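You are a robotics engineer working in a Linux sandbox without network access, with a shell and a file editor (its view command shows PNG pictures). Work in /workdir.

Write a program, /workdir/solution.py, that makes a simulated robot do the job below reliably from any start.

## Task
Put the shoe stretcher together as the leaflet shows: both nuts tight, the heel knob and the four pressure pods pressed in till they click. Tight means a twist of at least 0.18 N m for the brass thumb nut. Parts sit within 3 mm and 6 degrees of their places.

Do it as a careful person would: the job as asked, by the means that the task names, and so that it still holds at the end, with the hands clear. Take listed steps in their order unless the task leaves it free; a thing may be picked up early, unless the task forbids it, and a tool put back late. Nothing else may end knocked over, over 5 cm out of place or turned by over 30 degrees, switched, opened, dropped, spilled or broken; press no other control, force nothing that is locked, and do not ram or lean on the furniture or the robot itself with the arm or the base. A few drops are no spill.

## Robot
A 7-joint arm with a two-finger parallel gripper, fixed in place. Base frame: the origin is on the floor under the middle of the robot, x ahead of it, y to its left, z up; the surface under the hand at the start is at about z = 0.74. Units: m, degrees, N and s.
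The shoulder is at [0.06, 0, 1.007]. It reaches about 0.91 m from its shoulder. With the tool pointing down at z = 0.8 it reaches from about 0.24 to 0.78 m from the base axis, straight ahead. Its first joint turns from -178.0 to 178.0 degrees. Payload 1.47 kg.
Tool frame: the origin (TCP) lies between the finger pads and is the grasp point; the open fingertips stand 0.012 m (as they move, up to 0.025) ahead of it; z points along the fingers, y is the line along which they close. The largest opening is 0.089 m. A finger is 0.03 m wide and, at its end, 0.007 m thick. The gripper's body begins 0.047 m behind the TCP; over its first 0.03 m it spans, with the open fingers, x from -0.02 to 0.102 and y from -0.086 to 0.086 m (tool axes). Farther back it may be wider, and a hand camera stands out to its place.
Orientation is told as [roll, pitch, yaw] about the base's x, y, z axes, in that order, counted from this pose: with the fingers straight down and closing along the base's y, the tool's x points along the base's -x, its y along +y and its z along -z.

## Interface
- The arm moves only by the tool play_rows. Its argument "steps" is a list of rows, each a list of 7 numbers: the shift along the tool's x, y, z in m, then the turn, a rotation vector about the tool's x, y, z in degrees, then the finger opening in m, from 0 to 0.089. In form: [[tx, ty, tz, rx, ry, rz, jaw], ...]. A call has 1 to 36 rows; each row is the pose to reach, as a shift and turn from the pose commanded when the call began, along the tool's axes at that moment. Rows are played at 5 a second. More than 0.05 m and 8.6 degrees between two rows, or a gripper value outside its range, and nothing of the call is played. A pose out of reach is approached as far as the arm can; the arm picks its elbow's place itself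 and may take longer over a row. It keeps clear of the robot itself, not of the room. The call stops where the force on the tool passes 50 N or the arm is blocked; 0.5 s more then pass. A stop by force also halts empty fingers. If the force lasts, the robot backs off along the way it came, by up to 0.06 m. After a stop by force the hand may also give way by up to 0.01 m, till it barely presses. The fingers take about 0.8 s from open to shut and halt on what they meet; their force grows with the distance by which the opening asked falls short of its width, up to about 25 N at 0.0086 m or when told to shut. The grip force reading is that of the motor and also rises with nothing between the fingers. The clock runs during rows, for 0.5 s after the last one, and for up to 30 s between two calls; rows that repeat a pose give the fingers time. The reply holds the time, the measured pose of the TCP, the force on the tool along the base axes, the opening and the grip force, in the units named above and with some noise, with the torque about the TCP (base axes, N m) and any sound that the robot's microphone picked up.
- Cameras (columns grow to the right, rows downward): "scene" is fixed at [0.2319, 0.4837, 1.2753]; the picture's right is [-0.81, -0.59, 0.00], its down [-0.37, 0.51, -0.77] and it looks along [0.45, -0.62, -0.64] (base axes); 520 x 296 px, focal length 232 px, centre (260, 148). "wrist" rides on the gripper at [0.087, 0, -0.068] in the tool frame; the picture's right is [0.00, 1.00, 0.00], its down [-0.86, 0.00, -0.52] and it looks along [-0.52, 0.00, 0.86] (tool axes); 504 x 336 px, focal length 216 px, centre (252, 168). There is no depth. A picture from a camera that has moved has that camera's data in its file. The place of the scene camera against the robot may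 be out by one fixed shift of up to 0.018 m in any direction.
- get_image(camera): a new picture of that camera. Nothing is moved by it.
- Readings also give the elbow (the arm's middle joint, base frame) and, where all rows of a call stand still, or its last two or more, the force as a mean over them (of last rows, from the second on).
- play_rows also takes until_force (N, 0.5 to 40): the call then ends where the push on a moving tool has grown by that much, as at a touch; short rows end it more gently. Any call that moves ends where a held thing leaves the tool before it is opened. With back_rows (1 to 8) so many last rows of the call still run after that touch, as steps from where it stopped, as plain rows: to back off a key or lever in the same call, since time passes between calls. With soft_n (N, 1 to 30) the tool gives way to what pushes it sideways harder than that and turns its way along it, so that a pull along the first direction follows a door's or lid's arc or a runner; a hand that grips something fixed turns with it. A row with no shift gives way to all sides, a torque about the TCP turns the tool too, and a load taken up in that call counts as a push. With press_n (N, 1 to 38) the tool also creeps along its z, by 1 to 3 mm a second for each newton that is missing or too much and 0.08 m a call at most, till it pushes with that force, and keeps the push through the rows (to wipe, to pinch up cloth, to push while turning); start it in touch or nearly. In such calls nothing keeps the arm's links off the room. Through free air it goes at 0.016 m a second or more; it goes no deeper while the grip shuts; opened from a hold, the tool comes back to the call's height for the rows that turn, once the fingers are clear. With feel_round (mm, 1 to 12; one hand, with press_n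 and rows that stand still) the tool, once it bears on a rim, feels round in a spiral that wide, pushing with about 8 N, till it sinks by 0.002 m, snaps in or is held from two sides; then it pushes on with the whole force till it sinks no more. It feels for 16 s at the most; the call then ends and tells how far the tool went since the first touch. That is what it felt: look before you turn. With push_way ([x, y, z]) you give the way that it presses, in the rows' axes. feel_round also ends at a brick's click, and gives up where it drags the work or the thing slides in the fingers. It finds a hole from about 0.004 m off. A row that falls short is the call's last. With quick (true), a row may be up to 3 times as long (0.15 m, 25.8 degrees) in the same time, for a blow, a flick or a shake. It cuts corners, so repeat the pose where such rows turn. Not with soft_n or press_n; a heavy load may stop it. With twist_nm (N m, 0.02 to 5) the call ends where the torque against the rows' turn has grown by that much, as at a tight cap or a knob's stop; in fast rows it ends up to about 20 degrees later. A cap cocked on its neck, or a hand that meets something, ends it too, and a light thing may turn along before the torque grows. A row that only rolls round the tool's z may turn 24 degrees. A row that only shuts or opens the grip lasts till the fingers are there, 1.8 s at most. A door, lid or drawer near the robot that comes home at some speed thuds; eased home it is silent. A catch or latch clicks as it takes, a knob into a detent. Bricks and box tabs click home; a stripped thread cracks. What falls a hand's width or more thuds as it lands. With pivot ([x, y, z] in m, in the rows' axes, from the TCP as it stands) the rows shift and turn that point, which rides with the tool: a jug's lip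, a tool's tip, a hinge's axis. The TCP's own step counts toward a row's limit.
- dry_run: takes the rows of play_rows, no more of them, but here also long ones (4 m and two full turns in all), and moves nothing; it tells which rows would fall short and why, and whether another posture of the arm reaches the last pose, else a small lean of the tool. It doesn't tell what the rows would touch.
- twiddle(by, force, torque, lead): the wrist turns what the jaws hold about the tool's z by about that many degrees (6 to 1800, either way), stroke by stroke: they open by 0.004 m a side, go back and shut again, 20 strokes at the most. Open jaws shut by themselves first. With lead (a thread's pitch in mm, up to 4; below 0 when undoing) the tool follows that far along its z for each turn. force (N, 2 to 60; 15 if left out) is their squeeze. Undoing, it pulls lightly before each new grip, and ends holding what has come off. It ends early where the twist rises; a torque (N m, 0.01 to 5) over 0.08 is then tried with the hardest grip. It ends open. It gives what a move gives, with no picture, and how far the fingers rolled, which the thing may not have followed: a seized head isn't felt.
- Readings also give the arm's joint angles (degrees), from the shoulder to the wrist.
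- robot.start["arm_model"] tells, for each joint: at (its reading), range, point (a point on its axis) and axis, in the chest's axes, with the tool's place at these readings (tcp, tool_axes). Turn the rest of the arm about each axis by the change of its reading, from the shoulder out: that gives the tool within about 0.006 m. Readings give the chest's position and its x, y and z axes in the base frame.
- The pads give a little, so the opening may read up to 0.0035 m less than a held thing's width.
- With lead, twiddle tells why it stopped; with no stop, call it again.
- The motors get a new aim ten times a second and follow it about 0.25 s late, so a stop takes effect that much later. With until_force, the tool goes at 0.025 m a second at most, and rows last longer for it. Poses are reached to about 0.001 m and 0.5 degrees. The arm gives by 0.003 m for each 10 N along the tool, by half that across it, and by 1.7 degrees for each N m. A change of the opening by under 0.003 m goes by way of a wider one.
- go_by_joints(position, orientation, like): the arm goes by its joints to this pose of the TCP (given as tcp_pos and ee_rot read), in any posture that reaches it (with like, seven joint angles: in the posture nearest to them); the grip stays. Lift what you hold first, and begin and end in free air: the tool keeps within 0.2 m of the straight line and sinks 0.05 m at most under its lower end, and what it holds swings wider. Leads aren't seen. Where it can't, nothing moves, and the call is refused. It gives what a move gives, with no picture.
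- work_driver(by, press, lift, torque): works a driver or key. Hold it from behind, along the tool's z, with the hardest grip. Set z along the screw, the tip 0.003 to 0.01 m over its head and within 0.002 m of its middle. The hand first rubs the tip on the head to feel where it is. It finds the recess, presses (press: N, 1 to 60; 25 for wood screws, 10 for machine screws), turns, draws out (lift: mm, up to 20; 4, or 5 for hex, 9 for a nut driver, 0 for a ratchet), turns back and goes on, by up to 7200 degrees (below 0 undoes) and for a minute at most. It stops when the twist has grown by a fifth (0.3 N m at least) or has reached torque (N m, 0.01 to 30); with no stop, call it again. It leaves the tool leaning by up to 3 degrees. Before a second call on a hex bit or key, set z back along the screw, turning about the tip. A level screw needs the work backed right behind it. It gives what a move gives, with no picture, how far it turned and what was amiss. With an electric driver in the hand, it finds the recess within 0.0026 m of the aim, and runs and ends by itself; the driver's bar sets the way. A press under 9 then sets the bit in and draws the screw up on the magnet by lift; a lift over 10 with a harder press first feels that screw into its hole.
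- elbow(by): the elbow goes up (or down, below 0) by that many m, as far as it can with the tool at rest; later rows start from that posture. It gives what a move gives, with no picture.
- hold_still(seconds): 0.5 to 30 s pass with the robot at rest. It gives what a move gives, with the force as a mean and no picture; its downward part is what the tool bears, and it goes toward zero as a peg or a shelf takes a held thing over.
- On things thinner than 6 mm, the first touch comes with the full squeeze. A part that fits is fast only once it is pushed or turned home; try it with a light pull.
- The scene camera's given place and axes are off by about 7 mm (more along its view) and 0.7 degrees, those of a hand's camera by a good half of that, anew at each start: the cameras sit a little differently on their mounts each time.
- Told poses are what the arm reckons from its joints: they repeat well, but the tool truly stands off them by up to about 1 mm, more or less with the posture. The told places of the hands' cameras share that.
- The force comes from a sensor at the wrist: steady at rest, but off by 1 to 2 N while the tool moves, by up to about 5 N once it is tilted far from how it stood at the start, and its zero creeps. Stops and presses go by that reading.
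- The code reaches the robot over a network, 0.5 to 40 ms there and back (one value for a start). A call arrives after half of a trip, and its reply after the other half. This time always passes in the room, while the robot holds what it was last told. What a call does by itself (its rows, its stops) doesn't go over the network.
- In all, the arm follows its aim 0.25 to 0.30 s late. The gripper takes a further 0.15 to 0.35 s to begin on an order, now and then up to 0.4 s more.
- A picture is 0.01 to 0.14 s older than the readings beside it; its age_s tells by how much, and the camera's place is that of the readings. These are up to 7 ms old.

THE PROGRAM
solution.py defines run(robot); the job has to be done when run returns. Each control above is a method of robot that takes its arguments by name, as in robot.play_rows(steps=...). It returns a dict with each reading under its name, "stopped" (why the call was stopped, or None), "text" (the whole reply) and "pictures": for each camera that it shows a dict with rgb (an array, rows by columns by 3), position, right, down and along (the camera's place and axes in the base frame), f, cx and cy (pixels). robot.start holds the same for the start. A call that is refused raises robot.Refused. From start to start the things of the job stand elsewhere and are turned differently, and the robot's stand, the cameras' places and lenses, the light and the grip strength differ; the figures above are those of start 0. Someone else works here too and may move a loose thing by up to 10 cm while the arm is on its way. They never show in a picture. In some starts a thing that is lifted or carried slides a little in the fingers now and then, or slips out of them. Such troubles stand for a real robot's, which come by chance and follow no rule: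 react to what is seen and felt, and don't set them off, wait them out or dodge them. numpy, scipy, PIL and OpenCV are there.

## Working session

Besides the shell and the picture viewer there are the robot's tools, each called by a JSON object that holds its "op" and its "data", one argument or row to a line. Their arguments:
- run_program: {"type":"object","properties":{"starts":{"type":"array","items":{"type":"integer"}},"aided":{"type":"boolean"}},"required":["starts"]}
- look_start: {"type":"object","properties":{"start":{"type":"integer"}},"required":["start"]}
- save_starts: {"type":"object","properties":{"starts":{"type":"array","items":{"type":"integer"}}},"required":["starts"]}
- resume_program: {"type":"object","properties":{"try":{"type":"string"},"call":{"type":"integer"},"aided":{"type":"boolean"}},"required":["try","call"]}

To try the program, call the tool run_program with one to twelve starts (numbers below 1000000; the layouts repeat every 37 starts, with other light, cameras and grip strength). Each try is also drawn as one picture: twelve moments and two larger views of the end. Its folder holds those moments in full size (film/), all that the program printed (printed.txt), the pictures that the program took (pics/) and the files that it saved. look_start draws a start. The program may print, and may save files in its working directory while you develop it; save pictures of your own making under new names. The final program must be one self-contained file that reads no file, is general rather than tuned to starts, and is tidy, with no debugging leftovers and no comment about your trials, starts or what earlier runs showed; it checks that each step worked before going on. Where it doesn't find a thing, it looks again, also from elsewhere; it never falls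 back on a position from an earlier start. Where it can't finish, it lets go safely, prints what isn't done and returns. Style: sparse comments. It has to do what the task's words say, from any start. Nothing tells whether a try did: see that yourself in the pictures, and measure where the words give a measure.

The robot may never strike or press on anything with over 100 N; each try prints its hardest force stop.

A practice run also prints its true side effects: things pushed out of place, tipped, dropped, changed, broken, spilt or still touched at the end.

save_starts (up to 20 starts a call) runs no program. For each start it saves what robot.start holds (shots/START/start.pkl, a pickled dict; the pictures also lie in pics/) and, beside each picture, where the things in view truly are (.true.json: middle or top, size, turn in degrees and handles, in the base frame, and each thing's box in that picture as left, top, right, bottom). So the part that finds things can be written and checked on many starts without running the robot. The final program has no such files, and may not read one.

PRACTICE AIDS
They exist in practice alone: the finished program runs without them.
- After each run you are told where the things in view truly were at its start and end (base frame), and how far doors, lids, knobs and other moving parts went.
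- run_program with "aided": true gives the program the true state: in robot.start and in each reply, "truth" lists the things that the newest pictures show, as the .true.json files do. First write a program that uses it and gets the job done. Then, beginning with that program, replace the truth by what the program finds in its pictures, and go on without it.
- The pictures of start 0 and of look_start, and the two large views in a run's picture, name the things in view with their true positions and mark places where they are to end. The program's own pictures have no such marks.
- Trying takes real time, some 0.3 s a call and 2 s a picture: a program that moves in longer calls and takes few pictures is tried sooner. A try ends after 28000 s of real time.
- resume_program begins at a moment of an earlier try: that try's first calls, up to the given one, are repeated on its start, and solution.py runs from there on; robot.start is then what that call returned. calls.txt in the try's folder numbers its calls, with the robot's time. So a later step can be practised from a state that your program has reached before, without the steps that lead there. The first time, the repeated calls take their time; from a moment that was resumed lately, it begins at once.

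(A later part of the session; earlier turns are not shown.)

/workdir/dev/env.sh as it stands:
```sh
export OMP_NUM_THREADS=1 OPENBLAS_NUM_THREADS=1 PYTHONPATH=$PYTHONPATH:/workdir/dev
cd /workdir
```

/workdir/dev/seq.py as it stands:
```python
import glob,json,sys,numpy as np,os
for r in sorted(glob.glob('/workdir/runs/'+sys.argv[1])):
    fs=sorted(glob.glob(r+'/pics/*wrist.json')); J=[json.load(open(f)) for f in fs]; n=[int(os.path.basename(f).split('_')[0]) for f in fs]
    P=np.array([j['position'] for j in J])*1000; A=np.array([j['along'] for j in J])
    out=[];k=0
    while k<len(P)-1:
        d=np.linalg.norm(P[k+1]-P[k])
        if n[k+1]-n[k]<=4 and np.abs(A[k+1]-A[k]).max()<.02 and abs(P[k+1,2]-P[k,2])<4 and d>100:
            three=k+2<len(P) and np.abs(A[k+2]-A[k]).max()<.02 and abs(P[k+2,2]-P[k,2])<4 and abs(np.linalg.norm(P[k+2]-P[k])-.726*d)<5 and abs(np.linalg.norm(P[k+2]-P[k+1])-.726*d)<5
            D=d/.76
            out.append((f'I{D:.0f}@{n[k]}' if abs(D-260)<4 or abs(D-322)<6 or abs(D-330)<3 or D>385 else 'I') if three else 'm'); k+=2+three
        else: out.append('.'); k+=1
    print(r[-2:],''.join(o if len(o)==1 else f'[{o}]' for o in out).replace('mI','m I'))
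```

{"op": "run_program", "data": {
  "starts": [30,35,27,28,33],
  "aided": true
}}

```text
start 30: the program ran to its end; ended at 391 s after 233 calls; force stops 0; side effects: none; picture: runs/030_start30/film.png
truly, at the start (base frame, m): stretcher bed middle [0.444, -0.13, 0.776], turned -91.0 degrees; brass wedge middle [0.662, 0.207, 0.753], turned -153.0 degrees; screw spindle middle [0.547, -0.036, 0.76], turned -94.0 degrees; heel block middle [0.547, 0.222, 0.762], turned -131.0 degrees; hinge link middle [0.584, -0.387, 0.754], turned -91.0 degrees; left toe block middle [0.446, 0.256, 0.758], turned -106.0 degrees; right toe block middle [0.273, 0.244, 0.758], turned -98.0 degrees; brass thumb nut middle [0.628, -0.234, 0.745], turned 93.0 degrees; blue pressure pod middle [0.329, -0.104, 0.75], turned 75.0 degrees; orange pressure pod middle [0.331, -0.199, 0.75], turned -152.0 degrees; brass thumb nut middle [0.47, -0.43, 0.745], turned 121.0 degrees; spindle rest middle [0.547, -0.032, 0.752], turned -94.0 degrees
truly, at the end (base frame, m): stretcher bed middle [0.444, -0.13, 0.776], turned -91.0 degrees; brass wedge middle [0.443, -0.204, 0.768], turned -90.0 degrees; screw spindle middle [0.445, -0.068, 0.773], turned -91.0 degrees; heel block middle [0.445, -0.027, 0.777], turned -91.0 degrees; hinge link middle [0.584, -0.387, 0.754], turned -91.0 degrees; left toe block middle [0.472, -0.213, 0.773], turned -91.0 degrees; right toe block middle [0.414, -0.212, 0.773], turned -91.0 degrees; brass thumb nut middle [0.628, -0.234, 0.745], turned 93.0 degrees; blue pressure pod middle [0.329, -0.104, 0.75], turned 75.0 degrees; brass thumb nut middle [0.47, -0.43, 0.745], turned 121.0 degrees; blue pressure pod middle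 [0.499, -0.499, 0.75], turned -16.0 degrees; heel knob middle [0.259, -0.335, 0.751], turned -18.0 degrees; spindle rest middle [0.547, -0.032, 0.752], turned -94.0 degrees; leaflet middle [0.846, -0.113, 0.873], turned -82.0 degrees
time 391.1 pics 72 elbow 1.1139 setbacks 0

start 35: the program ran to its end; ended at 383 s after 234 calls; force stops 0; side effects: none; picture: runs/030_start35/film.png
truly, at the start (base frame, m): stretcher bed middle [0.488, 0.29, 0.776], turned -42.0 degrees; brass wedge middle [0.364, 0.499, 0.753], turned 79.0 degrees; screw spindle middle [0.563, 0.363, 0.76], turned -44.0 degrees; heel block middle [0.403, 0.569, 0.762], turned 107.0 degrees; hinge link middle [0.752, 0.304, 0.754], turned -13.0 degrees; left toe block middle [0.248, 0.52, 0.758], turned -40.0 degrees; right toe block middle [0.141, 0.442, 0.758], turned -40.0 degrees; brass thumb nut middle [0.84, 0.088, 0.745], turned 152.0 degrees; blue pressure pod middle [0.487, 0.063, 0.75], turned -21.0 degrees; orange pressure pod middle [0.412, 0.135, 0.75], turned 56.0 degrees; brass thumb nut middle [0.662, 0.124, 0.745], turned 71.0 degrees; blue pressure pod middle [0.747, 0.05, 0.75], turned 61.0 degrees; orange pressure pod middle [0.382, 0.217, 0.75], turned 137.0 degrees; heel knob middle [0.687, -0.088, 0.751], turned -119.0 degrees; pod rack middle [0.589, 0.023, 0.747], turned -45.0 degrees; spindle rest middle [0.56, 0.365, 0.752], turned -44.0 degrees
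truly, at the end (base frame, m): stretcher bed middle [0.488, 0.29, 0.776], turned -42.0 degrees; brass wedge middle [0.544, 0.24, 0.768], turned -42.0 degrees; screw spindle middle [0.442, 0.332, 0.773], turned -42.0 degrees; heel block middle [0.412, 0.359, 0.777], turned -43.0 degrees; hinge link middle [0.752, 0.304, 0.754], turned -13.0 degrees; left toe block middle [0.57, 0.256, 0.773], turned -42.0 degrees; right toe block middle [0.53, 0.213, 0.773], turned -42.0 degrees; blue pressure pod middle [0.487, 0.063, 0.75], turned -21.0 degrees; orange pressure pod middle [0.412, 0.135, 0.75], turned 56.0 degrees; brass thumb nut middle [0.662, 0.124, 0.745], turned 71.0 degrees; blue pressure pod middle [0.747, 0.05, 0.75], turned 61.0 degrees; orange pressure pod middle [0.382, 0.217, 0.75], turned 137.0 degrees; spindle rest middle [0.561, 0.366, 0.752], turned -43.0 degrees; leaflet middle [0.64, 0.607, 0.873], turned -50.0 degrees
time 383.1 pics 75 elbow 1.1189 setbacks 0

start 27: the program ran to its end; ended at 379 s after 209 calls; force stops 0; side effects: none; picture: runs/030_start27/film.png
truly, at the start (base frame, m): stretcher bed middle [0.445, -0.12, 0.776], turned -92.0 degrees; brass wedge middle [0.553, -0.117, 0.753], turned 85.0 degrees; screw spindle middle [0.644, -0.084, 0.76], turned -87.0 degrees; heel block middle [0.671, 0.287, 0.762], turned -41.0 degrees; hinge link middle [0.577, -0.423, 0.754], turned -101.0 degrees; left toe block middle [0.486, 0.19, 0.758], turned -65.0 degrees; right toe block middle [0.329, 0.198, 0.758], turned -94.0 degrees; brass thumb nut middle [0.409, -0.538, 0.745], turned -174.0 degrees; blue pressure pod middle [0.359, -0.524, 0.75], turned 104.0 degrees; orange pressure pod middle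 [0.679, -0.426, 0.75], turned -14.0 degrees; brass thumb nut middle [0.569, -0.348, 0.745], turned -107.0 degrees; blue pressure pod middle [0.718, -0.331, 0.75], turned -18.0 degrees; orange pressure pod middle [0.493, -0.4, 0.75], turned 154.0 degrees; heel knob middle [0.583, -0.23, 0.751], turned 142.0 degrees; pod rack middle [0.383, -0.4, 0.747], turned -90.0 degrees
truly, at the end (base frame, m): stretcher bed middle [0.445, -0.12, 0.776], turned -92.0 degrees; brass wedge middle [0.442, -0.194, 0.768], turned -92.0 degrees; screw spindle middle [0.448, -0.058, 0.773], turned -92.0 degrees; heel block middle [0.449, -0.017, 0.777], turned -92.0 degrees; hinge link middle [0.577, -0.423, 0.754], turned -101.0 degrees; left toe block middle [0.47, -0.203, 0.773], turned -93.0 degrees; right toe block middle [0.412, -0.201, 0.773], turned -93.0 degrees; orange pressure pod middle [0.679, -0.426, 0.75], turned -14.0 degrees; brass thumb nut middle [0.569, -0.348, 0.745], turned -107.0 degrees; blue pressure pod middle [0.718, -0.331, 0.75], turned -18.0 degrees; orange pressure pod middle [0.493, -0.4, 0.75], turned 154.0 degrees; heel knob middle [0.583, -0.23, 0.751], turned 142.0 degrees; spindle rest middle [0.643, -0.081, 0.752], turned -87.0 degrees; leaflet middle [0.832, -0.045, 0.873], turned -84.0 degrees
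time 378.8 pics 69 elbow 1.1279 setbacks 1

start 28: the program ran to its end; ended at 311 s after 187 calls; force stops 0; side effects: none; picture: runs/030_start28/film.png
truly, at the start (base frame, m): stretcher bed middle [0.405, 0.11, 0.776], turned -85.0 degrees; brass wedge middle [0.544, 0.422, 0.753], turned 1.0 degrees; screw spindle middle [0.535, -0.004, 0.76], turned -98.0 degrees; heel block middle [0.53, 0.296, 0.762], turned -21.0 degrees; hinge link middle [0.461, -0.25, 0.754], turned -90.0 degrees; left toe block middle [0.442, 0.421, 0.758], turned -79.0 degrees; right toe block middle [0.285, 0.373, 0.758], turned -73.0 degrees; brass thumb nut middle [0.297, -0.143, 0.745], turned 124.0 degrees; blue pressure pod middle [0.397, -0.35, 0.75], turned 65.0 degrees; orange pressure pod middle [0.598, -0.113, 0.75], turned 53.0 degrees; brass thumb nut middle [0.688, -0.086, 0.745], turned 71.0 degrees; blue pressure pod middle [0.272, -0.244, 0.75], turned -43.0 degrees; orange pressure pod middle [0.54, -0.338, 0.75], turned 25.0 degrees; link rest middle [0.461, -0.25, 0.745], turned -90.0 degrees; pod rack middle [0.333, -0.25, 0.747], turned -90.0 degrees; spindle rest middle [0.534, 0.0, 0.752], turned -98.0 degrees
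truly, at the end (base frame, m): stretcher bed middle [0.405, 0.11, 0.776], turned -85.0 degrees; screw spindle middle [0.399, 0.172, 0.773], turned -85.0 degrees; heel block middle [0.396, 0.212, 0.777], turned -85.0 degrees; hinge link middle [0.461, -0.25, 0.754], turned -90.0 degrees; left toe block middle [0.44, 0.03, 0.773], turned -85.0 degrees; right toe block middle [0.383, 0.025, 0.773], turned -85.0 degrees; brass thumb nut middle [0.297, -0.143, 0.745], turned 124.0 degrees; orange pressure pod middle [0.598, -0.113, 0.75], turned 53.0 degrees; brass thumb nut middle [0.688, -0.086, 0.745], turned 71.0 degrees; blue pressure pod middle [0.272, -0.244, 0.75], turned -43.0 degrees; heel knob middle [0.276, -0.009, 0.751], turned -129.0 degrees; leaflet middle [0.731, 0.162, 0.873], turned -91.0 degrees; spindle rest middle [0.535, 0.0, 0.752], turned -97.0 degrees
time 311.4 pics 60 elbow 1.104 setbacks 0

start 33: the program ran to its end; ended at 427 s after 261 calls; force stops 0; side effects: none; picture: runs/030_start33/film.png
truly, at the start (base frame, m): stretcher bed middle [0.501, 0.261, 0.776], turned -39.0 degrees; brass wedge middle [0.377, 0.601, 0.753], turned 136.0 degrees; screw spindle middle [0.555, 0.364, 0.76], turned -44.0 degrees; heel block middle [0.096, 0.411, 0.762], turned 42.0 degrees; hinge link middle [0.672, 0.109, 0.754], turned -25.0 degrees; left toe block middle [0.256, 0.514, 0.758], turned -41.0 degrees; right toe block middle [0.207, 0.394, 0.758], turned -47.0 degrees; brass thumb nut middle [0.743, 0.17, 0.745], turned 42.0 degrees; blue pressure pod middle [0.405, 0.167, 0.75], turned 47.0 degrees; orange pressure pod middle [0.361, 0.244, 0.75], turned 64.0 degrees; brass thumb nut middle [0.516, 0.055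, 0.745], turned 46.0 degrees; blue pressure pod middle [0.739, 0.273, 0.75], turned -6.0 degrees; orange pressure pod middle [0.393, 0.097, 0.75], turned -46.0 degrees; heel knob middle [0.738, -0.104, 0.751], turned -111.0 degrees; spindle rest middle [0.552, 0.366, 0.752], turned -44.0 degrees; leaflet middle [0.772, 0.489, 0.873], turned -45.0 degrees
truly, at the end (base frame, m): stretcher bed middle [0.501, 0.261, 0.776], turned -39.0 degrees; brass wedge middle [0.559, 0.213, 0.768], turned -40.0 degrees; screw spindle middle [0.454, 0.299, 0.773], turned -39.0 degrees; heel block middle [0.422, 0.324, 0.777], turned -38.0 degrees; hinge link middle [0.672, 0.109, 0.754], turned -25.0 degrees; left toe block middle [0.583, 0.231, 0.773], turned -39.0 degrees; right toe block middle [0.547, 0.187, 0.773], turned -39.0 degrees; brass thumb nut middle [0.743, 0.17, 0.745], turned 42.0 degrees; blue pressure pod middle [0.405, 0.167, 0.75], turned 47.0 degrees; orange pressure pod middle [0.361, 0.244, 0.75], turned 64.0 degrees; brass thumb nut middle [0.516, 0.055, 0.745], turned 46.0 degrees; blue pressure pod middle [0.739, 0.273, 0.75], turned -6.0 degrees; orange pressure pod middle [0.393, 0.097, 0.75], turned -46.0 degrees; spindle rest middle [0.553, 0.367, 0.752], turned -43.0 degrees; link rest middle [0.672, 0.109, 0.745], turned -25.0 degrees
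time 427.0 pics 86 elbow 1.0979 setbacks 0
```

```bash
cd /workdir && cp dev/final_029.py solution.py; for s in 30 35 27 33; do echo "=== $s"; awk '/======== left toe/{t=1} t' runs/030_start$s/log.txt | grep -v " sits \|   misfit\|    track_bed\|inspect\|recover\|END\|raise_elbow\|out of reach" | sed 's/  */ /g; s/\[ /[/g; s/ \]/]/g; s/the tool went since the first touch//; s/it sank and bears again, or is held from two sides/sank/' | cut -c1-175; done
```

```text
=== 30
 274.7 c156 #48 bring ======== left toe block
 281.1 c162 #51 find -> [446.7 256.2 18.] yaw -106.4 tilt 0.0 q0.80 TRUE d[-0.7 -0.2 0.] yaw -106.0 tilt 0 
 281.1 c162 #51 plan -> w40 (0, 0)>(0, 0) at [-12.5 0.5 21.9] g53,53 SEAT 
 295.0 c171 #53 pick -> N28.5 gap 39.0 off [0.2 0.5 -0.3] [-0.3 -0.1 0.1] 
 302.1 c174 #54 measure_hold -> True q0.77 TRUE d[-0.5 -0.3 0.3] yaw -91.0 tilt 0 
 302.1 c174 #54 track_bed -> True [0.1 0.2] -0.15 
 314.0 c179 #54 release at [24.1 25.6 26.4] yaw 0.0 tilt 0.2 F[0.3 0. -1.2]
 325.6 c189 #58 bring ======== right toe block
 331.9 c195 #61 find -> [272. 244.3 18.] yaw -98.3 tilt 0.0 q0.84 TRUE d[1. -0.3 0.] yaw -98.0 tilt 0 
 331.9 c195 #61 plan -> w40 (0, 0)>(0, 0) at [-12.5 -0.5 21.9] g53,44 SEAT 
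 345.1 c204 #63 pick -> N27.5 gap 39.0 off [0.2 -0. 0.1] [-0.3 0.1 -0.1] 
 353.0 c208 #64 measure_hold -> True q0.75 TRUE d[0.2 -0.6 0.6] yaw -91.0 tilt 0 
 353.0 c208 #64 track_bed -> True [0. 0.8] 0.12 
 364.5 c213 #64 release at [23.7 -26.3 26.6] yaw 0.1 tilt 0.1 F[-0.1 -0.1 -1.2]
=== 35
 194.7 c113 #38 bring ======== left toe block
 200.8 c119 #41 find -> [247.9 520.5 18.] yaw -39.6 tilt 0.0 q0.86 TRUE d[0.1 -0.5 0.] yaw -40.0 tilt 0 
 200.8 c119 #41 plan -> w40 (0, 0)>(0, 0) at [-12.5 0.5 21.9] g53,53 SEAT 
 219.4 c128 #43 pick -> N25.5 gap 39.4 off [-0.3 0.5 -0.4] [0.1 0.1 -0.1] 
 221.6 c129 #43 ~ [328. 486.3 98.6] g0.0 stopped in row 7: the held thing left the tool 
 222.7 c130 #43 release at [-299.3 32.3 58.2] yaw 1.9 tilt 1.4 F[0.2 -0.5 -0.6]
 238.1 c144 #49 find -> [261.5 506.5 18.] yaw -39.6 tilt 0.0 q0.77 TRUE d[0.5 -0.5 0.] yaw -40.0 tilt 0 
 255.4 c156 #55 plan -> w40 (0, 0)>(0, 0) at [-12.5 0.5 21.9] g53,53 SEAT 
 267.7 c165 #57 pick -> N25.1 gap 39.8 off [0.3 0.5 -0.1] [-0.1 -0.1 -0.3] 
 273.8 c168 #58 measure_hold -> True q0.77 TRUE d[0.5 -0.4 -0.4] yaw -42.0 tilt 0 
 273.8 c168 #58 track_bed -> True [0.3 -0.1] -0.22 
 285.6 c173 #58 release at [23.9 26. 26.3] yaw -0.1 tilt 0.1 F[0. -0.2 -1.4]
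 291.8 c179 #60 bring ======== right toe block
 299.1 c185 #63 find -> [140.5 441.1 18.] yaw -40.3 tilt 0.0 q0.83 TRUE d[0.5 0.9 0.] yaw -40.0 tilt 0 
 299.1 c185 #63 plan -> w40 (0, 0)>(0, 0) at [-12.5 -0.5 21.9] g53,44 SEAT 
 312.7 c194 #65 pick -> N24.9 gap 39.4 off [0.5 -0.3 0.3] [0.3 -0. 0.1] 
 319.2 c197 #66 measure_hold -> True q0.75 TRUE d[0.6 0.7 -0.3] yaw -42.0 tilt 0 
 319.2 c197 #66 track_bed -> True [0. -0.1] 0.23 
 327.4 c202 #66 ~ [520.8 220.6 94.] g39.4 stopped in row 17: touch 
 330.3 c203 #66 ~ [520.6 220.8 80.9] g39.4 stopped in row 12: touch 
 338.1 c204 #66 ~ [520.4 219.8 73.5] g39.4 stopped in row 5: sank {'': [-0.0007, -0.0012, -0.0063]}
 338.1 c204 #66 press -> (8,) {'feel_round': 3} [520.4 219.8 73.5] tip 49.6 F[-0.4 0.3 5.7] 
 344.3 c209 #67 measure_hold -> True q0.23 SLID q0.62 [0.3 -0. 2.4] [0. 1.5 -0.] TRUE d[0.6 0.4 0.1] yaw -42.0 tilt 3 
 344.3 c209 #67 track_bed -> True [-0. 0.2] -0.02 
 356.0 c214 #67 release at [23.7 -25.9 26.7] yaw -0.0 tilt 0.3 F[-0.1 -0.4 -1.5]
=== 27
 220.8 c117 #38 bring ======== left toe block
 226.7 c123 #41 find -> [486.4 190.1 18.] yaw -65.2 tilt 0.0 q0.88 TRUE d[-0.4 -0.1 0.] yaw -65.0 tilt 0 
 226.7 c123 #41 plan -> w40 (0, 0)>(0, 0) at [-12.5 0.5 21.9] g53,53 SEAT 
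 236.6 c125 #42 !! pick Setback it is no longer where it was
 248.7 c138 #48 find -> [464.7 282.7 18.] yaw -64.8 tilt 0.0 q0.75 TRUE d[0.3 -0.7 0.] yaw -65.0 tilt 0 [25.4s]
 248.7 c138 #48 plan -> w40 (0, 0)>(0, 0) at [-12.5 0.5 21.9] g53,53 SEAT 
 283.5 c147 #50 pick -> N27.5 gap 39.2 off [-0.2 0.4 -0.3] [0. 0.1 0.1] 
 290.5 c150 #51 measure_hold -> True q0.70 TRUE d[-0.8 -0.7 -0.] yaw -92.0 tilt 0 
 290.5 c150 #51 track_bed -> True [0.2 0.1] -0.25 
 302.2 c155 #51 release at [24.1 25.8 26.8] yaw 0.2 tilt 0.0 F[-0.2 0.6 -1.2]
 313.8 c165 #55 bring ======== right toe block
 320.0 c171 #58 find -> [328.7 198.6 18.] yaw -94.1 tilt 0.0 q0.85 TRUE d[0.3 -0.6 0.] yaw -94.0 tilt 0 
 320.0 c171 #58 plan -> w40 (0, 0)>(0, 0) at [-12.5 -0.5 21.9] g53,44 SEAT 
 333.2 c180 #60 pick -> N27.4 gap 39.2 off [-0.4 -0.6 0.] [0.2 -0. 0.4] 
 339.6 c183 #61 measure_hold -> True q0.56 TRUE d[1.2 -0.2 0.1] yaw -92.0 tilt 0 
 339.6 c183 #61 track_bed -> True [0.4 0.3] 0.05 
 345.7 c188 #61 ~ [414.2 -188. 111.3] g39.2 stopped in row 5: touch 
 352.5 c189 #61 release at [24. -26.5 26.3] yaw 0.1 tilt 0.0 F[0.5 0.5 -1.1]
=== 33
 213.1 c121 #38 bring ======== left toe block
 219.4 c127 #41 find -> [256.8 514.3 18.] yaw -40.9 tilt 0.0 q0.80 TRUE d[-0.8 -0.3 0.] yaw -41.0 tilt 0 
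 219.4 c127 #41 plan -> w40 (0, 0)>(0, 0) at [-12.5 0.5 21.9] g53,53 SEAT 
 238.3 c136 #43 pick -> N27.9 gap 39.4 off [1.1 0.6 -0.8] [0.1 -0.1 -0.3] 
 244.8 c139 #44 measure_hold -> True q0.67 TRUE d[0.2 -1.2 -0.4] yaw -39.0 tilt 0 
 244.8 c139 #44 track_bed -> True [-0. 0.4] -0.38 
 254.6 c144 #44 ~ [574.3 238.2 81.] g39.4 stopped in row 24: touch 
 255.9 c145 #44 ~ [574.3 238.2 81.] g39.4 stopped in row 4: touch 
 266.6 c146 #44 ~ [573.3 237. 66.7] g39.4 stopped in row 5: sank {'': [-0.0012, -0.0014, -0.0144]}
 266.6 c146 #44 press -> (8,) {'feel_round': 3} [573.3 237. 66.7] tip 42.8 F[-0.8 1.2 5.9] 
 267.8 c147 #44 release at [23.3 26.1 27.8] yaw -0.1 tilt 0.2 F[-0.9 -1.3 -0.7]
 283.8 c161 #50 bring ======== right toe block
 291.2 c168 #53 find -> [206.7 393.6 18.] yaw -47.3 tilt 0.0 q0.82 TRUE d[0.3 0.4 0.] yaw -47.0 tilt 0 
 298.1 c172 #55 plan -> w40 (0, 0)>(0, 0) at [-12.5 -0.5 21.9] g53,44 SEAT 
 311.2 c181 #57 pick -> N27.8 gap 39.4 off [0.7 -0.4 0.5] [0. 0.1 0.2] 
 314.4 c183 #57 ~ [297.8 380. 101.7] g0.0 stopped in row 8: the held thing left the tool 
 315.5 c184 #57 release at [-281.6 -27.9 59.8] yaw -7.3 tilt 0.6 F[-0.3 0.4 0.3]
 333.0 c199 #63 find -> [239.7 389.4 18.] yaw -45.1 tilt 0.0 q0.76 TRUE d[0.3 -0.4 0.] yaw -45.0 tilt 0 
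 355.0 c215 #71 plan -> w40 (0, 0)>(0, 0) at [-12.5 -0.5 21.9] g53,44 SEAT 
 369.1 c224 #73 pick -> N27.8 gap 39.4 off [0.1 -0.3 0.2] [-0.1 -0.1 -0.] 
 375.0 c227 #74 measure_hold -> True q0.69 TRUE d[0.9 -0.4 -0.3] yaw -39.0 tilt 0 
 375.0 c227 #74 track_bed -> True [0.1 -0.1] 0.23 
 381.0 c232 #74 ~ [538. 194.4 111.7] g39.4 stopped in row 4: touch 
 388.0 c233 #74 release at [23.4 -25.7 26.5] yaw -0.1 tilt 0.2 F[-1.5 1.5 -0.8]
```

```bash
cd /workdir && cmp solution.py runs/029_start27/solution.py && echo identical
```

```text
identical
```

{"op": "run_program", "data": {
  "starts": [64,67,70,72,111,114,117,120,124,128]
}}

```text
start 64: the program ran to its end; ended at 1192 s after 585 calls; force stops 0; side effects: none; picture: runs/031_start64/film.png
truly, at the start (base frame, m): stretcher bed middle [0.445, -0.12, 0.776], turned -92.0 degrees; brass wedge middle [0.553, -0.117, 0.753], turned 85.0 degrees; screw spindle middle [0.644, -0.085, 0.76], turned -87.0 degrees; heel block middle [0.671, 0.287, 0.762], turned -41.0 degrees; hinge link middle [0.577, -0.423, 0.754], turned -101.0 degrees; left toe block middle [0.487, 0.189, 0.758], turned -65.0 degrees; right toe block middle [0.329, 0.198, 0.758], turned -94.0 degrees; brass thumb nut middle [0.409, -0.538, 0.745], turned -174.0 degrees; blue pressure pod middle [0.359, -0.524, 0.75], turned 104.0 degrees; orange pressure pod middle [0.679, -0.426, 0.75], turned -14.0 degrees; brass thumb nut middle [0.569, -0.349, 0.745], turned -107.0 degrees; blue pressure pod middle [0.718, -0.331, 0.75], turned -18.0 degrees; orange pressure pod middle [0.493, -0.4, 0.75], turned 154.0 degrees; heel knob middle [0.582, -0.23, 0.751], turned 142.0 degrees; spindle rest middle [0.643, -0.081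, 0.752], turned -87.0 degrees; leaflet middle [0.832, -0.046, 0.873], turned -84.0 degrees
truly, at the end (base frame, m): stretcher bed middle [0.445, -0.12, 0.776], turned -92.0 degrees; brass wedge middle [0.442, -0.195, 0.768], turned -93.0 degrees; screw spindle middle [0.448, -0.058, 0.773], turned -92.0 degrees; heel block middle [0.45, -0.017, 0.777], turned -92.0 degrees; hinge link middle [0.444, -0.144, 0.794], turned -92.0 degrees; left toe block middle [0.471, -0.204, 0.773], turned -92.0 degrees; right toe block middle [0.413, -0.201, 0.773], turned -92.0 degrees; brass thumb nut middle [0.418, -0.143, 0.803], turned -170.0 degrees; blue pressure pod middle [0.416, -0.187, 0.794], turned 101.0 degrees; orange pressure pod middle [0.421, -0.225, 0.794], turned 44.0 degrees; brass thumb nut middle [0.47, -0.145, 0.803], turned -126.0 degrees; blue pressure pod middle [0.469, -0.189, 0.794], turned -49.0 degrees; orange pressure pod middle [0.461, -0.227, 0.794], turned 131.0 degrees; heel knob middle [0.45, -0.019, 0.804], turned 152.0 degrees; spindle rest middle [0.642, -0.081, 0.752], turned -87.0 degrees; leaflet middle [0.832, -0.046, 0.873], turned -84.0 degrees

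start 67: the program ran to its end; ended at 1234 s after 590 calls; force stops 0; side effects: none; picture: runs/031_start67/film.png
truly, at the start (base frame, m): stretcher bed middle [0.444, -0.13, 0.776], turned -91.0 degrees; brass wedge middle [0.662, 0.207, 0.753], turned -153.0 degrees; screw spindle middle [0.547, -0.036, 0.76], turned -94.0 degrees; heel block middle [0.547, 0.222, 0.762], turned -131.0 degrees; hinge link middle [0.584, -0.387, 0.754], turned -91.0 degrees; left toe block middle [0.446, 0.256, 0.758], turned -106.0 degrees; right toe block middle [0.273, 0.244, 0.758], turned -98.0 degrees; brass thumb nut middle [0.628, -0.234, 0.745], turned 93.0 degrees; brass thumb nut middle [0.47, -0.43, 0.745], turned 121.0 degrees; blue pressure pod middle [0.499, -0.499, 0.75], turned -16.0 degrees; spindle rest middle [0.547, -0.032, 0.752], turned -94.0 degrees; link rest middle [0.584, -0.387, 0.745], turned -91.0 degrees; pod rack middle [0.333, -0.4, 0.747], turned -90.0 degrees; leaflet middle [0.846, -0.113, 0.873], turned -82.0 degrees
truly, at the end (base frame, m): stretcher bed middle [0.444, -0.13, 0.776], turned -91.0 degrees; brass wedge middle [0.443, -0.205, 0.768], turned -90.0 degrees; screw spindle middle [0.445, -0.069, 0.773], turned -91.0 degrees; heel block middle [0.445, -0.028, 0.777], turned -91.0 degrees; hinge link middle [0.443, -0.153, 0.794], turned -91.0 degrees; left toe block middle [0.472, -0.213, 0.773], turned -91.0 degrees; right toe block middle [0.414, -0.212, 0.773], turned -90.0 degrees; brass thumb nut middle [0.47, -0.154, 0.803], turned 74.0 degrees; blue pressure pod middle [0.469, -0.198, 0.794], turned 33.0 degrees; orange pressure pod middle [0.463, -0.236, 0.794], turned -173.0 degrees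; brass thumb nut middle [0.418, -0.153, 0.803], turned 112.0 degrees; orange pressure pod middle [0.423, -0.235, 0.794], turned 43.0 degrees; heel knob middle [0.445, -0.03, 0.804], turned 39.0 degrees; spindle rest middle [0.547, -0.032, 0.752], turned -94.0 degrees; leaflet middle [0.846, -0.113, 0.873], turned -82.0 degrees

start 70: the program ran to its end; ended at 1348 s after 672 calls; force stops 0; side effects: none; picture: runs/031_start70/film.png
truly, at the start (base frame, m): stretcher bed middle [0.501, 0.261, 0.776], turned -39.0 degrees; brass wedge middle [0.377, 0.602, 0.753], turned 136.0 degrees; screw spindle middle [0.555, 0.365, 0.76], turned -44.0 degrees; heel block middle [0.095, 0.411, 0.762], turned 42.0 degrees; hinge link middle [0.671, 0.109, 0.754], turned -25.0 degrees; left toe block middle [0.256, 0.514, 0.758], turned -41.0 degrees; right toe block middle [0.207, 0.394, 0.758], turned -47.0 degrees; brass thumb nut middle [0.743, 0.171, 0.745], turned 42.0 degrees; blue pressure pod middle [0.405, 0.168, 0.75], turned 47.0 degrees; brass thumb nut middle [0.516, 0.055, 0.745], turned 46.0 degrees; blue pressure pod middle [0.738, 0.273, 0.75], turned -6.0 degrees; orange pressure pod middle [0.392, 0.097, 0.75], turned -46.0 degrees; heel knob middle [0.738, -0.104, 0.751], turned -111.0 degrees
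truly, at the end (base frame, m): stretcher bed middle [0.501, 0.261, 0.776], turned -39.0 degrees; brass wedge middle [0.559, 0.214, 0.768], turned -39.0 degrees; screw spindle middle [0.453, 0.3, 0.773], turned -39.0 degrees; heel block middle [0.422, 0.325, 0.777], turned -39.0 degrees; hinge link middle [0.52, 0.246, 0.794], turned -39.0 degrees; left toe block middle [0.583, 0.231, 0.773], turned -39.0 degrees; right toe block middle [0.547, 0.187, 0.773], turned -39.0 degrees; brass thumb nut middle [0.503, 0.226, 0.803], turned 28.0 degrees; blue pressure pod middle [0.538, 0.198, 0.794], turned 34.0 degrees; orange pressure pod middle [0.571, 0.179, 0.794], turned 35.0 degrees; brass thumb nut middle [0.536, 0.266, 0.803], turned 40.0 degrees; blue pressure pod middle [0.57, 0.238, 0.794], turned -29.0 degrees; orange pressure pod middle [0.595, 0.21, 0.794], turned -1.0 degrees; heel knob middle [0.424, 0.324, 0.804], turned -63.0 degrees; spindle rest middle [0.552, 0.367, 0.752], turned -43.0 degrees

start 72: the program ran to its end; ended at 1257 s after 578 calls; force stops 0; side effects: none; picture: runs/031_start72/film.png
truly, at the start (base frame, m): stretcher bed middle [0.488, 0.29, 0.776], turned -42.0 degrees; brass wedge middle [0.364, 0.499, 0.753], turned 79.0 degrees; screw spindle middle [0.563, 0.364, 0.76], turned -44.0 degrees; heel block middle [0.402, 0.569, 0.762], turned 107.0 degrees; hinge link middle [0.752, 0.304, 0.754], turned -13.0 degrees; left toe block middle [0.248, 0.52, 0.758], turned -40.0 degrees; right toe block middle [0.141, 0.442, 0.758], turned -40.0 degrees; brass thumb nut middle [0.839, 0.089, 0.745], turned 152.0 degrees; blue pressure pod middle [0.487, 0.063, 0.75], turned -21.0 degrees; brass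 thumb nut middle [0.662, 0.124, 0.745], turned 71.0 degrees; orange pressure pod middle [0.382, 0.218, 0.75], turned 137.0 degrees
truly, at the end (base frame, m): stretcher bed middle [0.488, 0.29, 0.776], turned -42.0 degrees; brass wedge middle [0.543, 0.24, 0.768], turned -42.0 degrees; screw spindle middle [0.443, 0.331, 0.773], turned -42.0 degrees; heel block middle [0.413, 0.359, 0.777], turned -42.0 degrees; hinge link middle [0.506, 0.274, 0.794], turned -42.0 degrees; left toe block middle [0.569, 0.256, 0.773], turned -42.0 degrees; right toe block middle [0.53, 0.213, 0.773], turned -42.0 degrees; brass thumb nut middle [0.488, 0.255, 0.803], turned 149.0 degrees; blue pressure pod middle [0.556, 0.263, 0.794], turned -37.0 degrees; orange pressure pod middle [0.581, 0.233, 0.794], turned 33.0 degrees; brass thumb nut middle [0.523, 0.293, 0.803], turned 55.0 degrees; blue pressure pod middle [0.521, 0.225, 0.794], turned 67.0 degrees; orange pressure pod middle [0.553, 0.204, 0.794], turned 109.0 degrees; heel knob middle [0.414, 0.357, 0.804], turned -99.0 degrees; spindle rest middle [0.56, 0.366, 0.752], turned -44.0 degrees; leaflet middle [0.639, 0.608, 0.873], turned -50.0 degrees

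start 111: the program ran to its end; ended at 1205 s after 573 calls; force stops 0; side effects: none; picture: runs/031_start111/film.png
truly, at the start (base frame, m): stretcher bed middle [0.412, -0.139, 0.776], turned -92.0 degrees; brass wedge middle [0.559, -0.022, 0.753], turned 170.0 degrees; screw spindle middle [0.592, -0.195, 0.76], turned -91.0 degrees; heel block middle [0.592, 0.069, 0.762], turned 150.0 degrees; hinge link middle [0.447, -0.385, 0.754], turned -110.0 degrees; left toe block middle [0.45, 0.209, 0.758], turned -66.0 degrees; right toe block middle [0.327, 0.207, 0.758], turned -62.0 degrees; brass thumb nut middle [0.654, -0.43, 0.745], turned 104.0 degrees; blue pressure pod middle [0.507, -0.317, 0.75], turned 169.0 degrees; spindle rest middle [0.591, -0.192, 0.752], turned -91.0 degrees
truly, at the end (base frame, m): stretcher bed middle [0.412, -0.139, 0.776], turned -92.0 degrees; brass wedge middle [0.41, -0.213, 0.768], turned -91.0 degrees; screw spindle middle [0.414, -0.077, 0.773], turned -92.0 degrees; heel block middle [0.416, -0.037, 0.777], turned -92.0 degrees; hinge link middle [0.411, -0.163, 0.794], turned -92.0 degrees; left toe block middle [0.439, -0.223, 0.773], turned -92.0 degrees; right toe block middle [0.38, -0.221, 0.773], turned -92.0 degrees; brass thumb nut middle [0.437, -0.164, 0.803], turned -90.0 degrees; orange pressure pod middle [0.389, -0.244, 0.794], turned -86.0 degrees; brass thumb nut middle [0.385, -0.162, 0.803], turned 83.0 degrees; blue pressure pod middle [0.436, -0.208, 0.794], turned 144.0 degrees; orange pressure pod middle [0.429, -0.246, 0.794], turned 169.0 degrees; heel knob middle [0.416, -0.039, 0.804], turned -28.0 degrees; spindle rest middle [0.592, -0.192, 0.752],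 turned -91.0 degrees; leaflet middle [0.829, -0.165, 0.873], turned -84.0 degrees

start 114: the program ran to its end; ended at 1532 s after 740 calls; force stops 0; side effects: none; picture: runs/031_start114/film.png
truly, at the start (base frame, m): stretcher bed middle [0.455, -0.14, 0.776], turned -90.0 degrees; brass wedge middle [0.608, -0.155, 0.753], turned -77.0 degrees; screw spindle middle [0.555, -0.203, 0.76], turned -93.0 degrees; heel block middle [0.604, 0.012, 0.762], turned -28.0 degrees; hinge link middle [0.604, -0.411, 0.754], turned -66.0 degrees; left toe block middle [0.49, 0.207, 0.758], turned -74.0 degrees; right toe block middle [0.327, 0.153, 0.758], turned -69.0 degrees; brass thumb nut middle [0.341, -0.21, 0.745], turned -37.0 degrees; orange pressure pod middle [0.632, -0.236, 0.75], turned 154.0 degrees; brass thumb nut middle [0.343, -0.269, 0.745], turned 17.0 degrees; blue pressure pod middle [0.539, -0.524, 0.75], turned -66.0 degrees; orange pressure pod middle [0.255, -0.626, 0.75], turned -118.0 degrees; heel knob middle [0.509, -0.412, 0.751], turned 55.0 degrees; spindle rest middle [0.555, -0.2, 0.752], turned -93.0 degrees
truly, at the end (base frame, m): stretcher bed middle [0.455, -0.14, 0.776], turned -90.0 degrees; brass wedge middle [0.454, -0.215, 0.768], turned -90.0 degrees; screw spindle middle [0.454, -0.079, 0.773], turned -90.0 degrees; heel block middle [0.455, -0.039, 0.777], turned -90.0 degrees; hinge link middle [0.455, -0.164, 0.794], turned -91.0 degrees; left toe block middle [0.484, -0.222, 0.773], turned -89.0 degrees; right toe block middle [0.426, -0.222, 0.773], turned -89.0 degrees; brass thumb nut middle [0.481, -0.164, 0.803], turned -55.0 degrees; blue pressure pod middle [0.481, -0.208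, 0.794], turned 162.0 degrees; orange pressure pod middle [0.475, -0.246, 0.794], turned 110.0 degrees; brass thumb nut middle [0.429, -0.164, 0.803], turned 16.0 degrees; blue pressure pod middle [0.429, -0.208, 0.794], turned -95.0 degrees; orange pressure pod middle [0.435, -0.246, 0.794], turned -84.0 degrees; heel knob middle [0.455, -0.041, 0.804], turned 85.0 degrees; spindle rest middle [0.555, -0.2, 0.752], turned -93.0 degrees; leaflet middle [0.826, -0.228, 0.873], turned -103.0 degrees

start 117: the program ran to its end; ended at 1204 s after 590 calls; force stops 0; side effects: none; picture: runs/031_start117/film.png
truly, at the start (base frame, m): stretcher bed middle [0.318, 0.353, 0.776], turned 134.0 degrees; brass wedge middle [0.416, 0.399, 0.753], turned 100.0 degrees; screw spindle middle [0.485, 0.499, 0.76], turned -49.0 degrees; heel block middle [0.375, 0.499, 0.762], turned 97.0 degrees; hinge link middle [0.716, 0.386, 0.754], turned -46.0 degrees; left toe block middle [0.232, 0.632, 0.758], turned -41.0 degrees; right toe block middle [0.124, 0.626, 0.758], turned -45.0 degrees; brass thumb nut middle [0.649, 0.433, 0.745], turned 16.0 degrees; blue pressure pod middle [0.61, 0.38, 0.75], turned -44.0 degrees; orange pressure pod middle [0.624, 0.341, 0.75], turned -47.0 degrees; brass thumb nut middle [0.68, 0.056, 0.745], turned 117.0 degrees; blue pressure pod middle [0.581, 0.151, 0.756], turned 25.0 degrees; orange pressure pod middle [0.582, 0.284, 0.75], turned 169.0 degrees; heel knob middle [0.518, 0.302, 0.751], turned 154.0 degrees; pod rack middle [0.503, 0.143, 0.747], turned -30.0 degrees
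truly, at the end (base frame, m): stretcher bed middle [0.318, 0.353, 0.776], turned 134.0 degrees; brass wedge middle [0.266, 0.407, 0.768], turned 134.0 degrees; screw spindle middle [0.361, 0.309, 0.773], turned 134.0 degrees; heel block middle [0.39, 0.28, 0.777], turned 134.0 degrees; hinge link middle [0.301, 0.37, 0.794], turned -44.0 degrees; left toe block middle [0.24, 0.392, 0.773], turned 134.0 degrees; right toe block middle [0.281, 0.432, 0.773], turned 134.0 degrees; brass thumb nut middle [0.283, 0.352, 0.803], turned 5.0 degrees; blue pressure pod middle [0.252, 0.383, 0.794], turned 16.0 degrees; orange pressure pod middle [0.258, 0.443, 0.794], turned -83.0 degrees; brass thumb nut middle [0.32, 0.389, 0.803], turned 85.0 degrees; blue pressure pod middle [0.289, 0.42, 0.794], turned 72.0 degrees; orange pressure pod middle [0.23, 0.415, 0.794], turned -128.0 degrees; heel knob middle [0.388, 0.281, 0.804], turned 151.0 degrees; spindle rest middle [0.485, 0.503, 0.752], turned -47.0 degrees; pod rack middle [0.503, 0.143, 0.747], turned -30.0 degrees

start 120: the program ran to its end; ended at 944 s after 610 calls; force stops 1, the hardest at 50 N; side effects: none; picture: runs/031_start120/film.png
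truly, at the start (base frame, m): stretcher bed middle [0.371, -0.042, 0.776], turned 107.0 degrees; brass wedge middle [0.657, 0.097, 0.753], turned 8.0 degrees; screw spindle middle [0.564, -0.071, 0.76], turned -80.0 degrees; heel block middle [0.594, 0.206, 0.762], turned 80.0 degrees; hinge link middle [0.439, -0.415, 0.754], turned -77.0 degrees; left toe block middle [0.437, 0.248, 0.758], turned -87.0 degrees; right toe block middle [0.339, 0.259, 0.758], turned -66.0 degrees; brass thumb nut middle [0.585, -0.304, 0.745], turned 106.0 degrees; blue pressure pod middle [0.235, -0.257, 0.75], turned -173.0 degrees; orange pressure pod middle [0.369, -0.54, 0.75], turned 116.0 degrees; brass thumb nut middle [0.416, -0.342, 0.745], turned -44.0 degrees; blue pressure pod middle [0.514, -0.259, 0.75], turned -121.0 degrees; orange pressure pod middle [0.601, -0.248, 0.75], turned -104.0 degrees; heel knob middle [0.292, -0.246, 0.751], turned 66.0 degrees; pod rack middle [0.333, -0.4, 0.747], turned -90.0 degrees; link rest middle [0.439, -0.415, 0.745], turned -77.0 degrees
truly, at the end (base frame, m): stretcher bed middle [0.372, -0.042, 0.776], turned 107.0 degrees; brass wedge middle [0.368, 0.033, 0.768], turned 115.0 degrees; screw spindle middle [0.385, -0.101, 0.768], turned 110.0 degrees; heel block middle [0.492, -0.023, 0.764], turned 56.0 degrees; hinge link middle [0.439, -0.415, 0.754], turned -77.0 degrees; left toe block middle [0.437, 0.248, 0.758], turned -87.0 degrees; right toe block middle [0.339, 0.259, 0.758], turned -66.0 degrees; brass thumb nut middle [0.585, -0.304, 0.745], turned 106.0 degrees; blue pressure pod middle [0.235, -0.257, 0.75], turned -173.0 degrees; orange pressure pod middle [0.369, -0.54, 0.75], turned 116.0 degrees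; brass thumb nut middle [0.416, -0.342, 0.745], turned -44.0 degrees; blue pressure pod middle [0.514, -0.259, 0.75], turned -121.0 degrees; orange pressure pod middle [0.601, -0.248, 0.75], turned -104.0 degrees; heel knob middle [0.292, -0.246, 0.751], turned 66.0 degrees; spindle rest middle [0.541, -0.17, 0.752], turned -61.0 degrees; leaflet middle [0.747, -0.196, 0.873], turned -92.0 degrees
Not done: wedge, spindle, heel block, left toe block, right toe block, link, thumb nut, thumb nut, heel knob, blue pod, blue pod, orange pod, orange pod. It stopped because there is no room to set it down.

start 124: the program ran to its end; ended at 1260 s after 620 calls; force stops 0; side effects: none; picture: runs/031_start124/film.png
truly, at the start (base frame, m): stretcher bed middle [0.449, 0.034, 0.776], turned -65.0 degrees; brass wedge middle [0.679, 0.032, 0.753], turned -109.0 degrees; screw spindle middle [0.61, -0.038, 0.76], turned -87.0 degrees; heel block middle [0.604, 0.359, 0.762], turned 59.0 degrees; hinge link middle [0.66, -0.292, 0.754], turned -74.0 degrees; left toe block middle [0.501, 0.347, 0.758], turned -90.0 degrees; right toe block middle [0.335, 0.335, 0.758], turned -72.0 degrees; brass thumb nut middle [0.613, -0.405, 0.745], turned -116.0 degrees; blue pressure pod middle [0.582, -0.356, 0.75], turned -50.0 degrees; orange pressure pod middle [0.581, -0.255, 0.75], turned 50.0 degrees; brass thumb nut middle [0.271, -0.181, 0.745], turned 19.0 degrees; blue pressure pod middle [0.495, -0.364, 0.75], turned -123.0 degrees; orange pressure pod middle [0.541, -0.251, 0.75], turned -147.0 degrees; heel knob middle [0.626, -0.232, 0.751], turned 86.0 degrees; pod rack middle [0.438, -0.267, 0.747], turned -102.0 degrees; link rest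 middle [0.66, -0.292, 0.745], turned -74.0 degrees
truly, at the end (base frame, m): stretcher bed middle [0.449, 0.034, 0.776], turned -66.0 degrees; brass wedge middle [0.48, -0.034, 0.768], turned -65.0 degrees; screw spindle middle [0.423, 0.089, 0.773], turned -65.0 degrees; heel block middle [0.406, 0.127, 0.777], turned -66.0 degrees; hinge link middle [0.458, 0.012, 0.794], turned -66.0 degrees; left toe block middle [0.509, -0.029, 0.773], turned -66.0 degrees; right toe block middle [0.456, -0.053, 0.773], turned -66.0 degrees; brass thumb nut middle [0.435, 0.001, 0.803], turned -110.0 degrees; orange pressure pod middle [0.473, -0.071, 0.794], turned 66.0 degrees; brass thumb nut middle [0.482, 0.023, 0.803], turned 28.0 degrees; blue pressure pod middle [0.5, -0.017, 0.794], turned 80.0 degrees; orange pressure pod middle [0.51, -0.054, 0.794], turned -164.0 degrees; heel knob middle [0.407, 0.125, 0.804], turned 124.0 degrees; spindle rest middle [0.609, -0.035, 0.752], turned -87.0 degrees

start 128: the program ran to its end; ended at 1789 s after 821 calls; force stops 0; side effects: none; picture: runs/031_start128/film.png
truly, at the start (base frame, m): stretcher bed middle [0.459, -0.088, 0.776], turned -77.0 degrees; brass wedge middle [0.293, 0.24, 0.753], turned -105.0 degrees; screw spindle middle [0.599, 0.011, 0.76], turned -93.0 degrees; heel block middle [0.744, 0.291, 0.762], turned 162.0 degrees; hinge link middle [0.607, -0.291, 0.754], turned -93.0 degrees; left toe block middle [0.501, 0.252, 0.758], turned -82.0 degrees; right toe block middle [0.4, 0.293, 0.758], turned -81.0 degrees; brass thumb nut middle [0.708, -0.136, 0.745], turned -39.0 degrees; blue pressure pod middle [0.393, -0.501, 0.75], turned 42.0 degrees; brass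 thumb nut middle [0.315, -0.192, 0.745], turned -71.0 degrees; blue pressure pod middle [0.632, -0.408, 0.75], turned 111.0 degrees; orange pressure pod middle [0.303, -0.382, 0.75], turned -177.0 degrees; heel knob middle [0.561, -0.371, 0.751], turned 164.0 degrees; spindle rest middle [0.599, 0.014, 0.752], turned -93.0 degrees
truly, at the end (base frame, m): stretcher bed middle [0.459, -0.088, 0.776], turned -77.0 degrees; brass wedge middle [0.476, -0.161, 0.768], turned -77.0 degrees; screw spindle middle [0.446, -0.027, 0.773], turned -77.0 degrees; heel block middle [0.436, 0.011, 0.777], turned -77.0 degrees; hinge link middle [0.465, -0.111, 0.794], turned -77.0 degrees; left toe block middle [0.505, -0.162, 0.773], turned -78.0 degrees; right toe block middle [0.449, -0.174, 0.773], turned -77.0 degrees; brass thumb nut middle [0.439, -0.117, 0.803], turned -62.0 degrees; blue pressure pod middle [0.448, -0.16, 0.794], turned 51.0 degrees; orange pressure pod middle [0.501, -0.187, 0.794], turned -62.0 degrees; brass thumb nut middle [0.489, -0.106, 0.803], turned -80.0 degrees; blue pressure pod middle [0.499, -0.148, 0.794], turned 97.0 degrees; orange pressure pod middle [0.463, -0.195, 0.794], turned -148.0 degrees; heel knob middle [0.437, 0.009, 0.804], turned -139.0 degrees; spindle rest middle [0.602, 0.014, 0.752], turned -93.0 degrees
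```

```bash
cd /workdir && . dev/env.sh; python dev/seq.py '031*'; ls runs/031_start120/pics/*wrist.png | sed 's/.*\///; s/_wrist.png//' | tr '\n' ' '; cat > dev/sheet.py <<'E'
import glob,cv2,os,sys,numpy as np
run=sys.argv[1]; W=int(sys.argv[2]); cols=int(sys.argv[3]); out=[]
for n in sys.argv[4:]:
    im=cv2.imread(f'/workdir/runs/{run}/pics/{int(n):03d}_wrist.png'); im=cv2.resize(im,(W,W*2//3),interpolation=cv2.INTER_AREA); cv2.putText(im,n,(4,16),0,.55,(0,0,255),2); out.append(im)
while len(out)%cols: out.append(out[0]*0)
cv2.imwrite('/workdir/pics/sheet.png',np.vstack([np.hstack(out[k:k+cols]) for k in range(0,len(out),cols)]))
E
```

```text
11 ...............I...m I...m I...m I...m I...m I...m I...mm I...mm I...mm I...mm I...mm I...mm I...mmmmm
14 ...............I...m I...m I...m I.....[I261@172]I..mm...m I...m I..[I260@279]Immmmm...mm I...mm I...mm I...mm I...mm I......[I260@661]I...mm I...mm I...mmmmm
17 ................I...m I...m I...m I...m I...m I...m I...mm I.II...mm I...mm I...mm I...mm I...mm I...mmmmm
20 ...............I.II...m I...m I...[I260@155]Immm II..[I261@210]I..[I260@235]I.I..[I257@272]I..[I261@298]I..[I260@324]I..[I261@349]I..[I259@376]I..[I261@401]I..[I262@426]I..[I262@451]I..[I261@476]I.I..[I261@511]I.I..[I261@551]I..[I261@576]I..[I259@602]I..[I263@628]I..[I260@653]
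24 ...............I...m I...m I...m I...m I...m I...m I...mm I...mm I...mm I...I...I...mm I...mm I...mm I...mmmmm
28 ...............I...m I...m I..[I258@129]Imm...mm I.....[I262@224]IImmm...m I......[I259@331]Immmm...m I...m I...mm I...mm I...I...I...mm I...mm I...mm I...I...mm I...mmmmm
64 ...............II...m I...m......m I...m I...m I...m I...mm I...mm I...mm I...mm I...mm I...mm I...mmmmm
67 ...............I...m I...m I...m I.II...m I...m I...m I...mm I...mm I...mm I...mm I...mm I...mm I...mmmmm
70 ...............I...m I...m I...m I...mm I...m I...m I...mm I...mm I.II...I...I...mm I...mm I...mm I...mm I...mm I...mmmmm
72 ...............I...m I...m I...m I...m I...m I...m I...mm I...mm I...mm I...mm I...mm I...mm I...mmmmm
000 002 005 007 009 012 014 016 019 021 023 026 028 031 033 036 038 040 043 054 056 059 062 064 067 069 076 081 092 094 097 099 101 104 111 116 126 128 131 133 135 138 144 149 155 158 160 163 165 167 169 171 174 177 179 181 184 186 188 190 192 194 197 203 210 212 214 216 218 220 223 229 235 238 240 242 244 246 248 252 254 256 258 266 272 274 276 278 281 283 285 291 298 300 302 304 306 308 310 318 324 326 328 330 332 334 337 343 349 351 353 357 359 361 363 369 376 378 380 382 384 386 388 394 401 403 405 407 409 411 413 419 426 428 430 432 434 436 438 445 451 453 455 457 459 461 464 470 476 478 480 482 484 486 489 493 495 497 499 505 511 513 516 518 520 522 524 534 536 538 540 545 551 553 555 557 559 561 563 569 576 578 580 582 584 586 588 595 602 604 606 610 612 614 616 622 628 630 632 634 636 638 641 647 653 655 657 
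```

View /workdir/runs/031_start120/film.png

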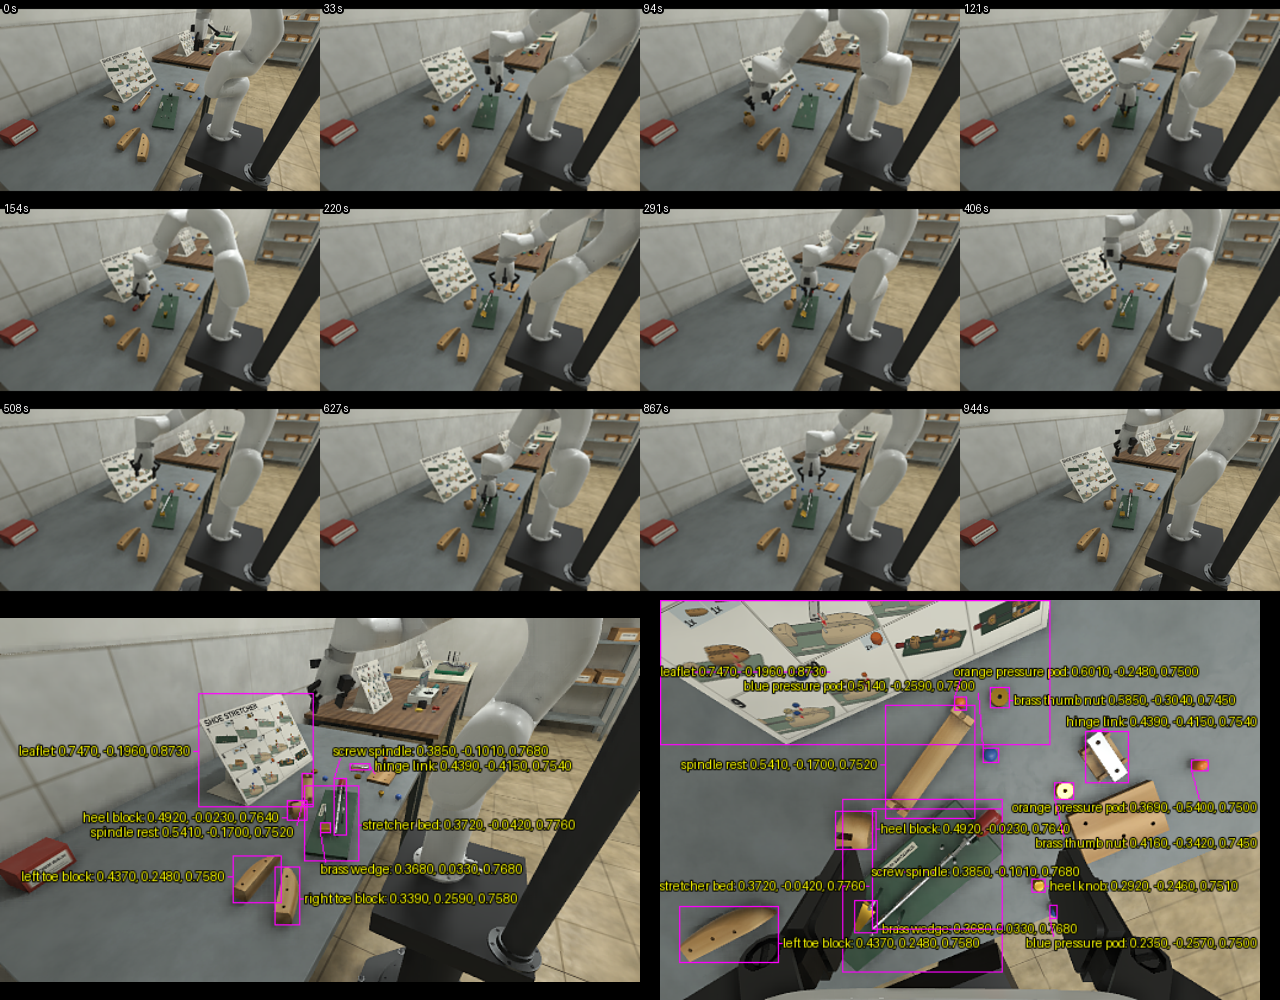

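```bash
cd /workdir && . dev/env.sh; python dev/sheet.py 031_start120 378 4 133 144 149 155 165 192 197 203 210 229 235 343
```

```text
(no output)
```

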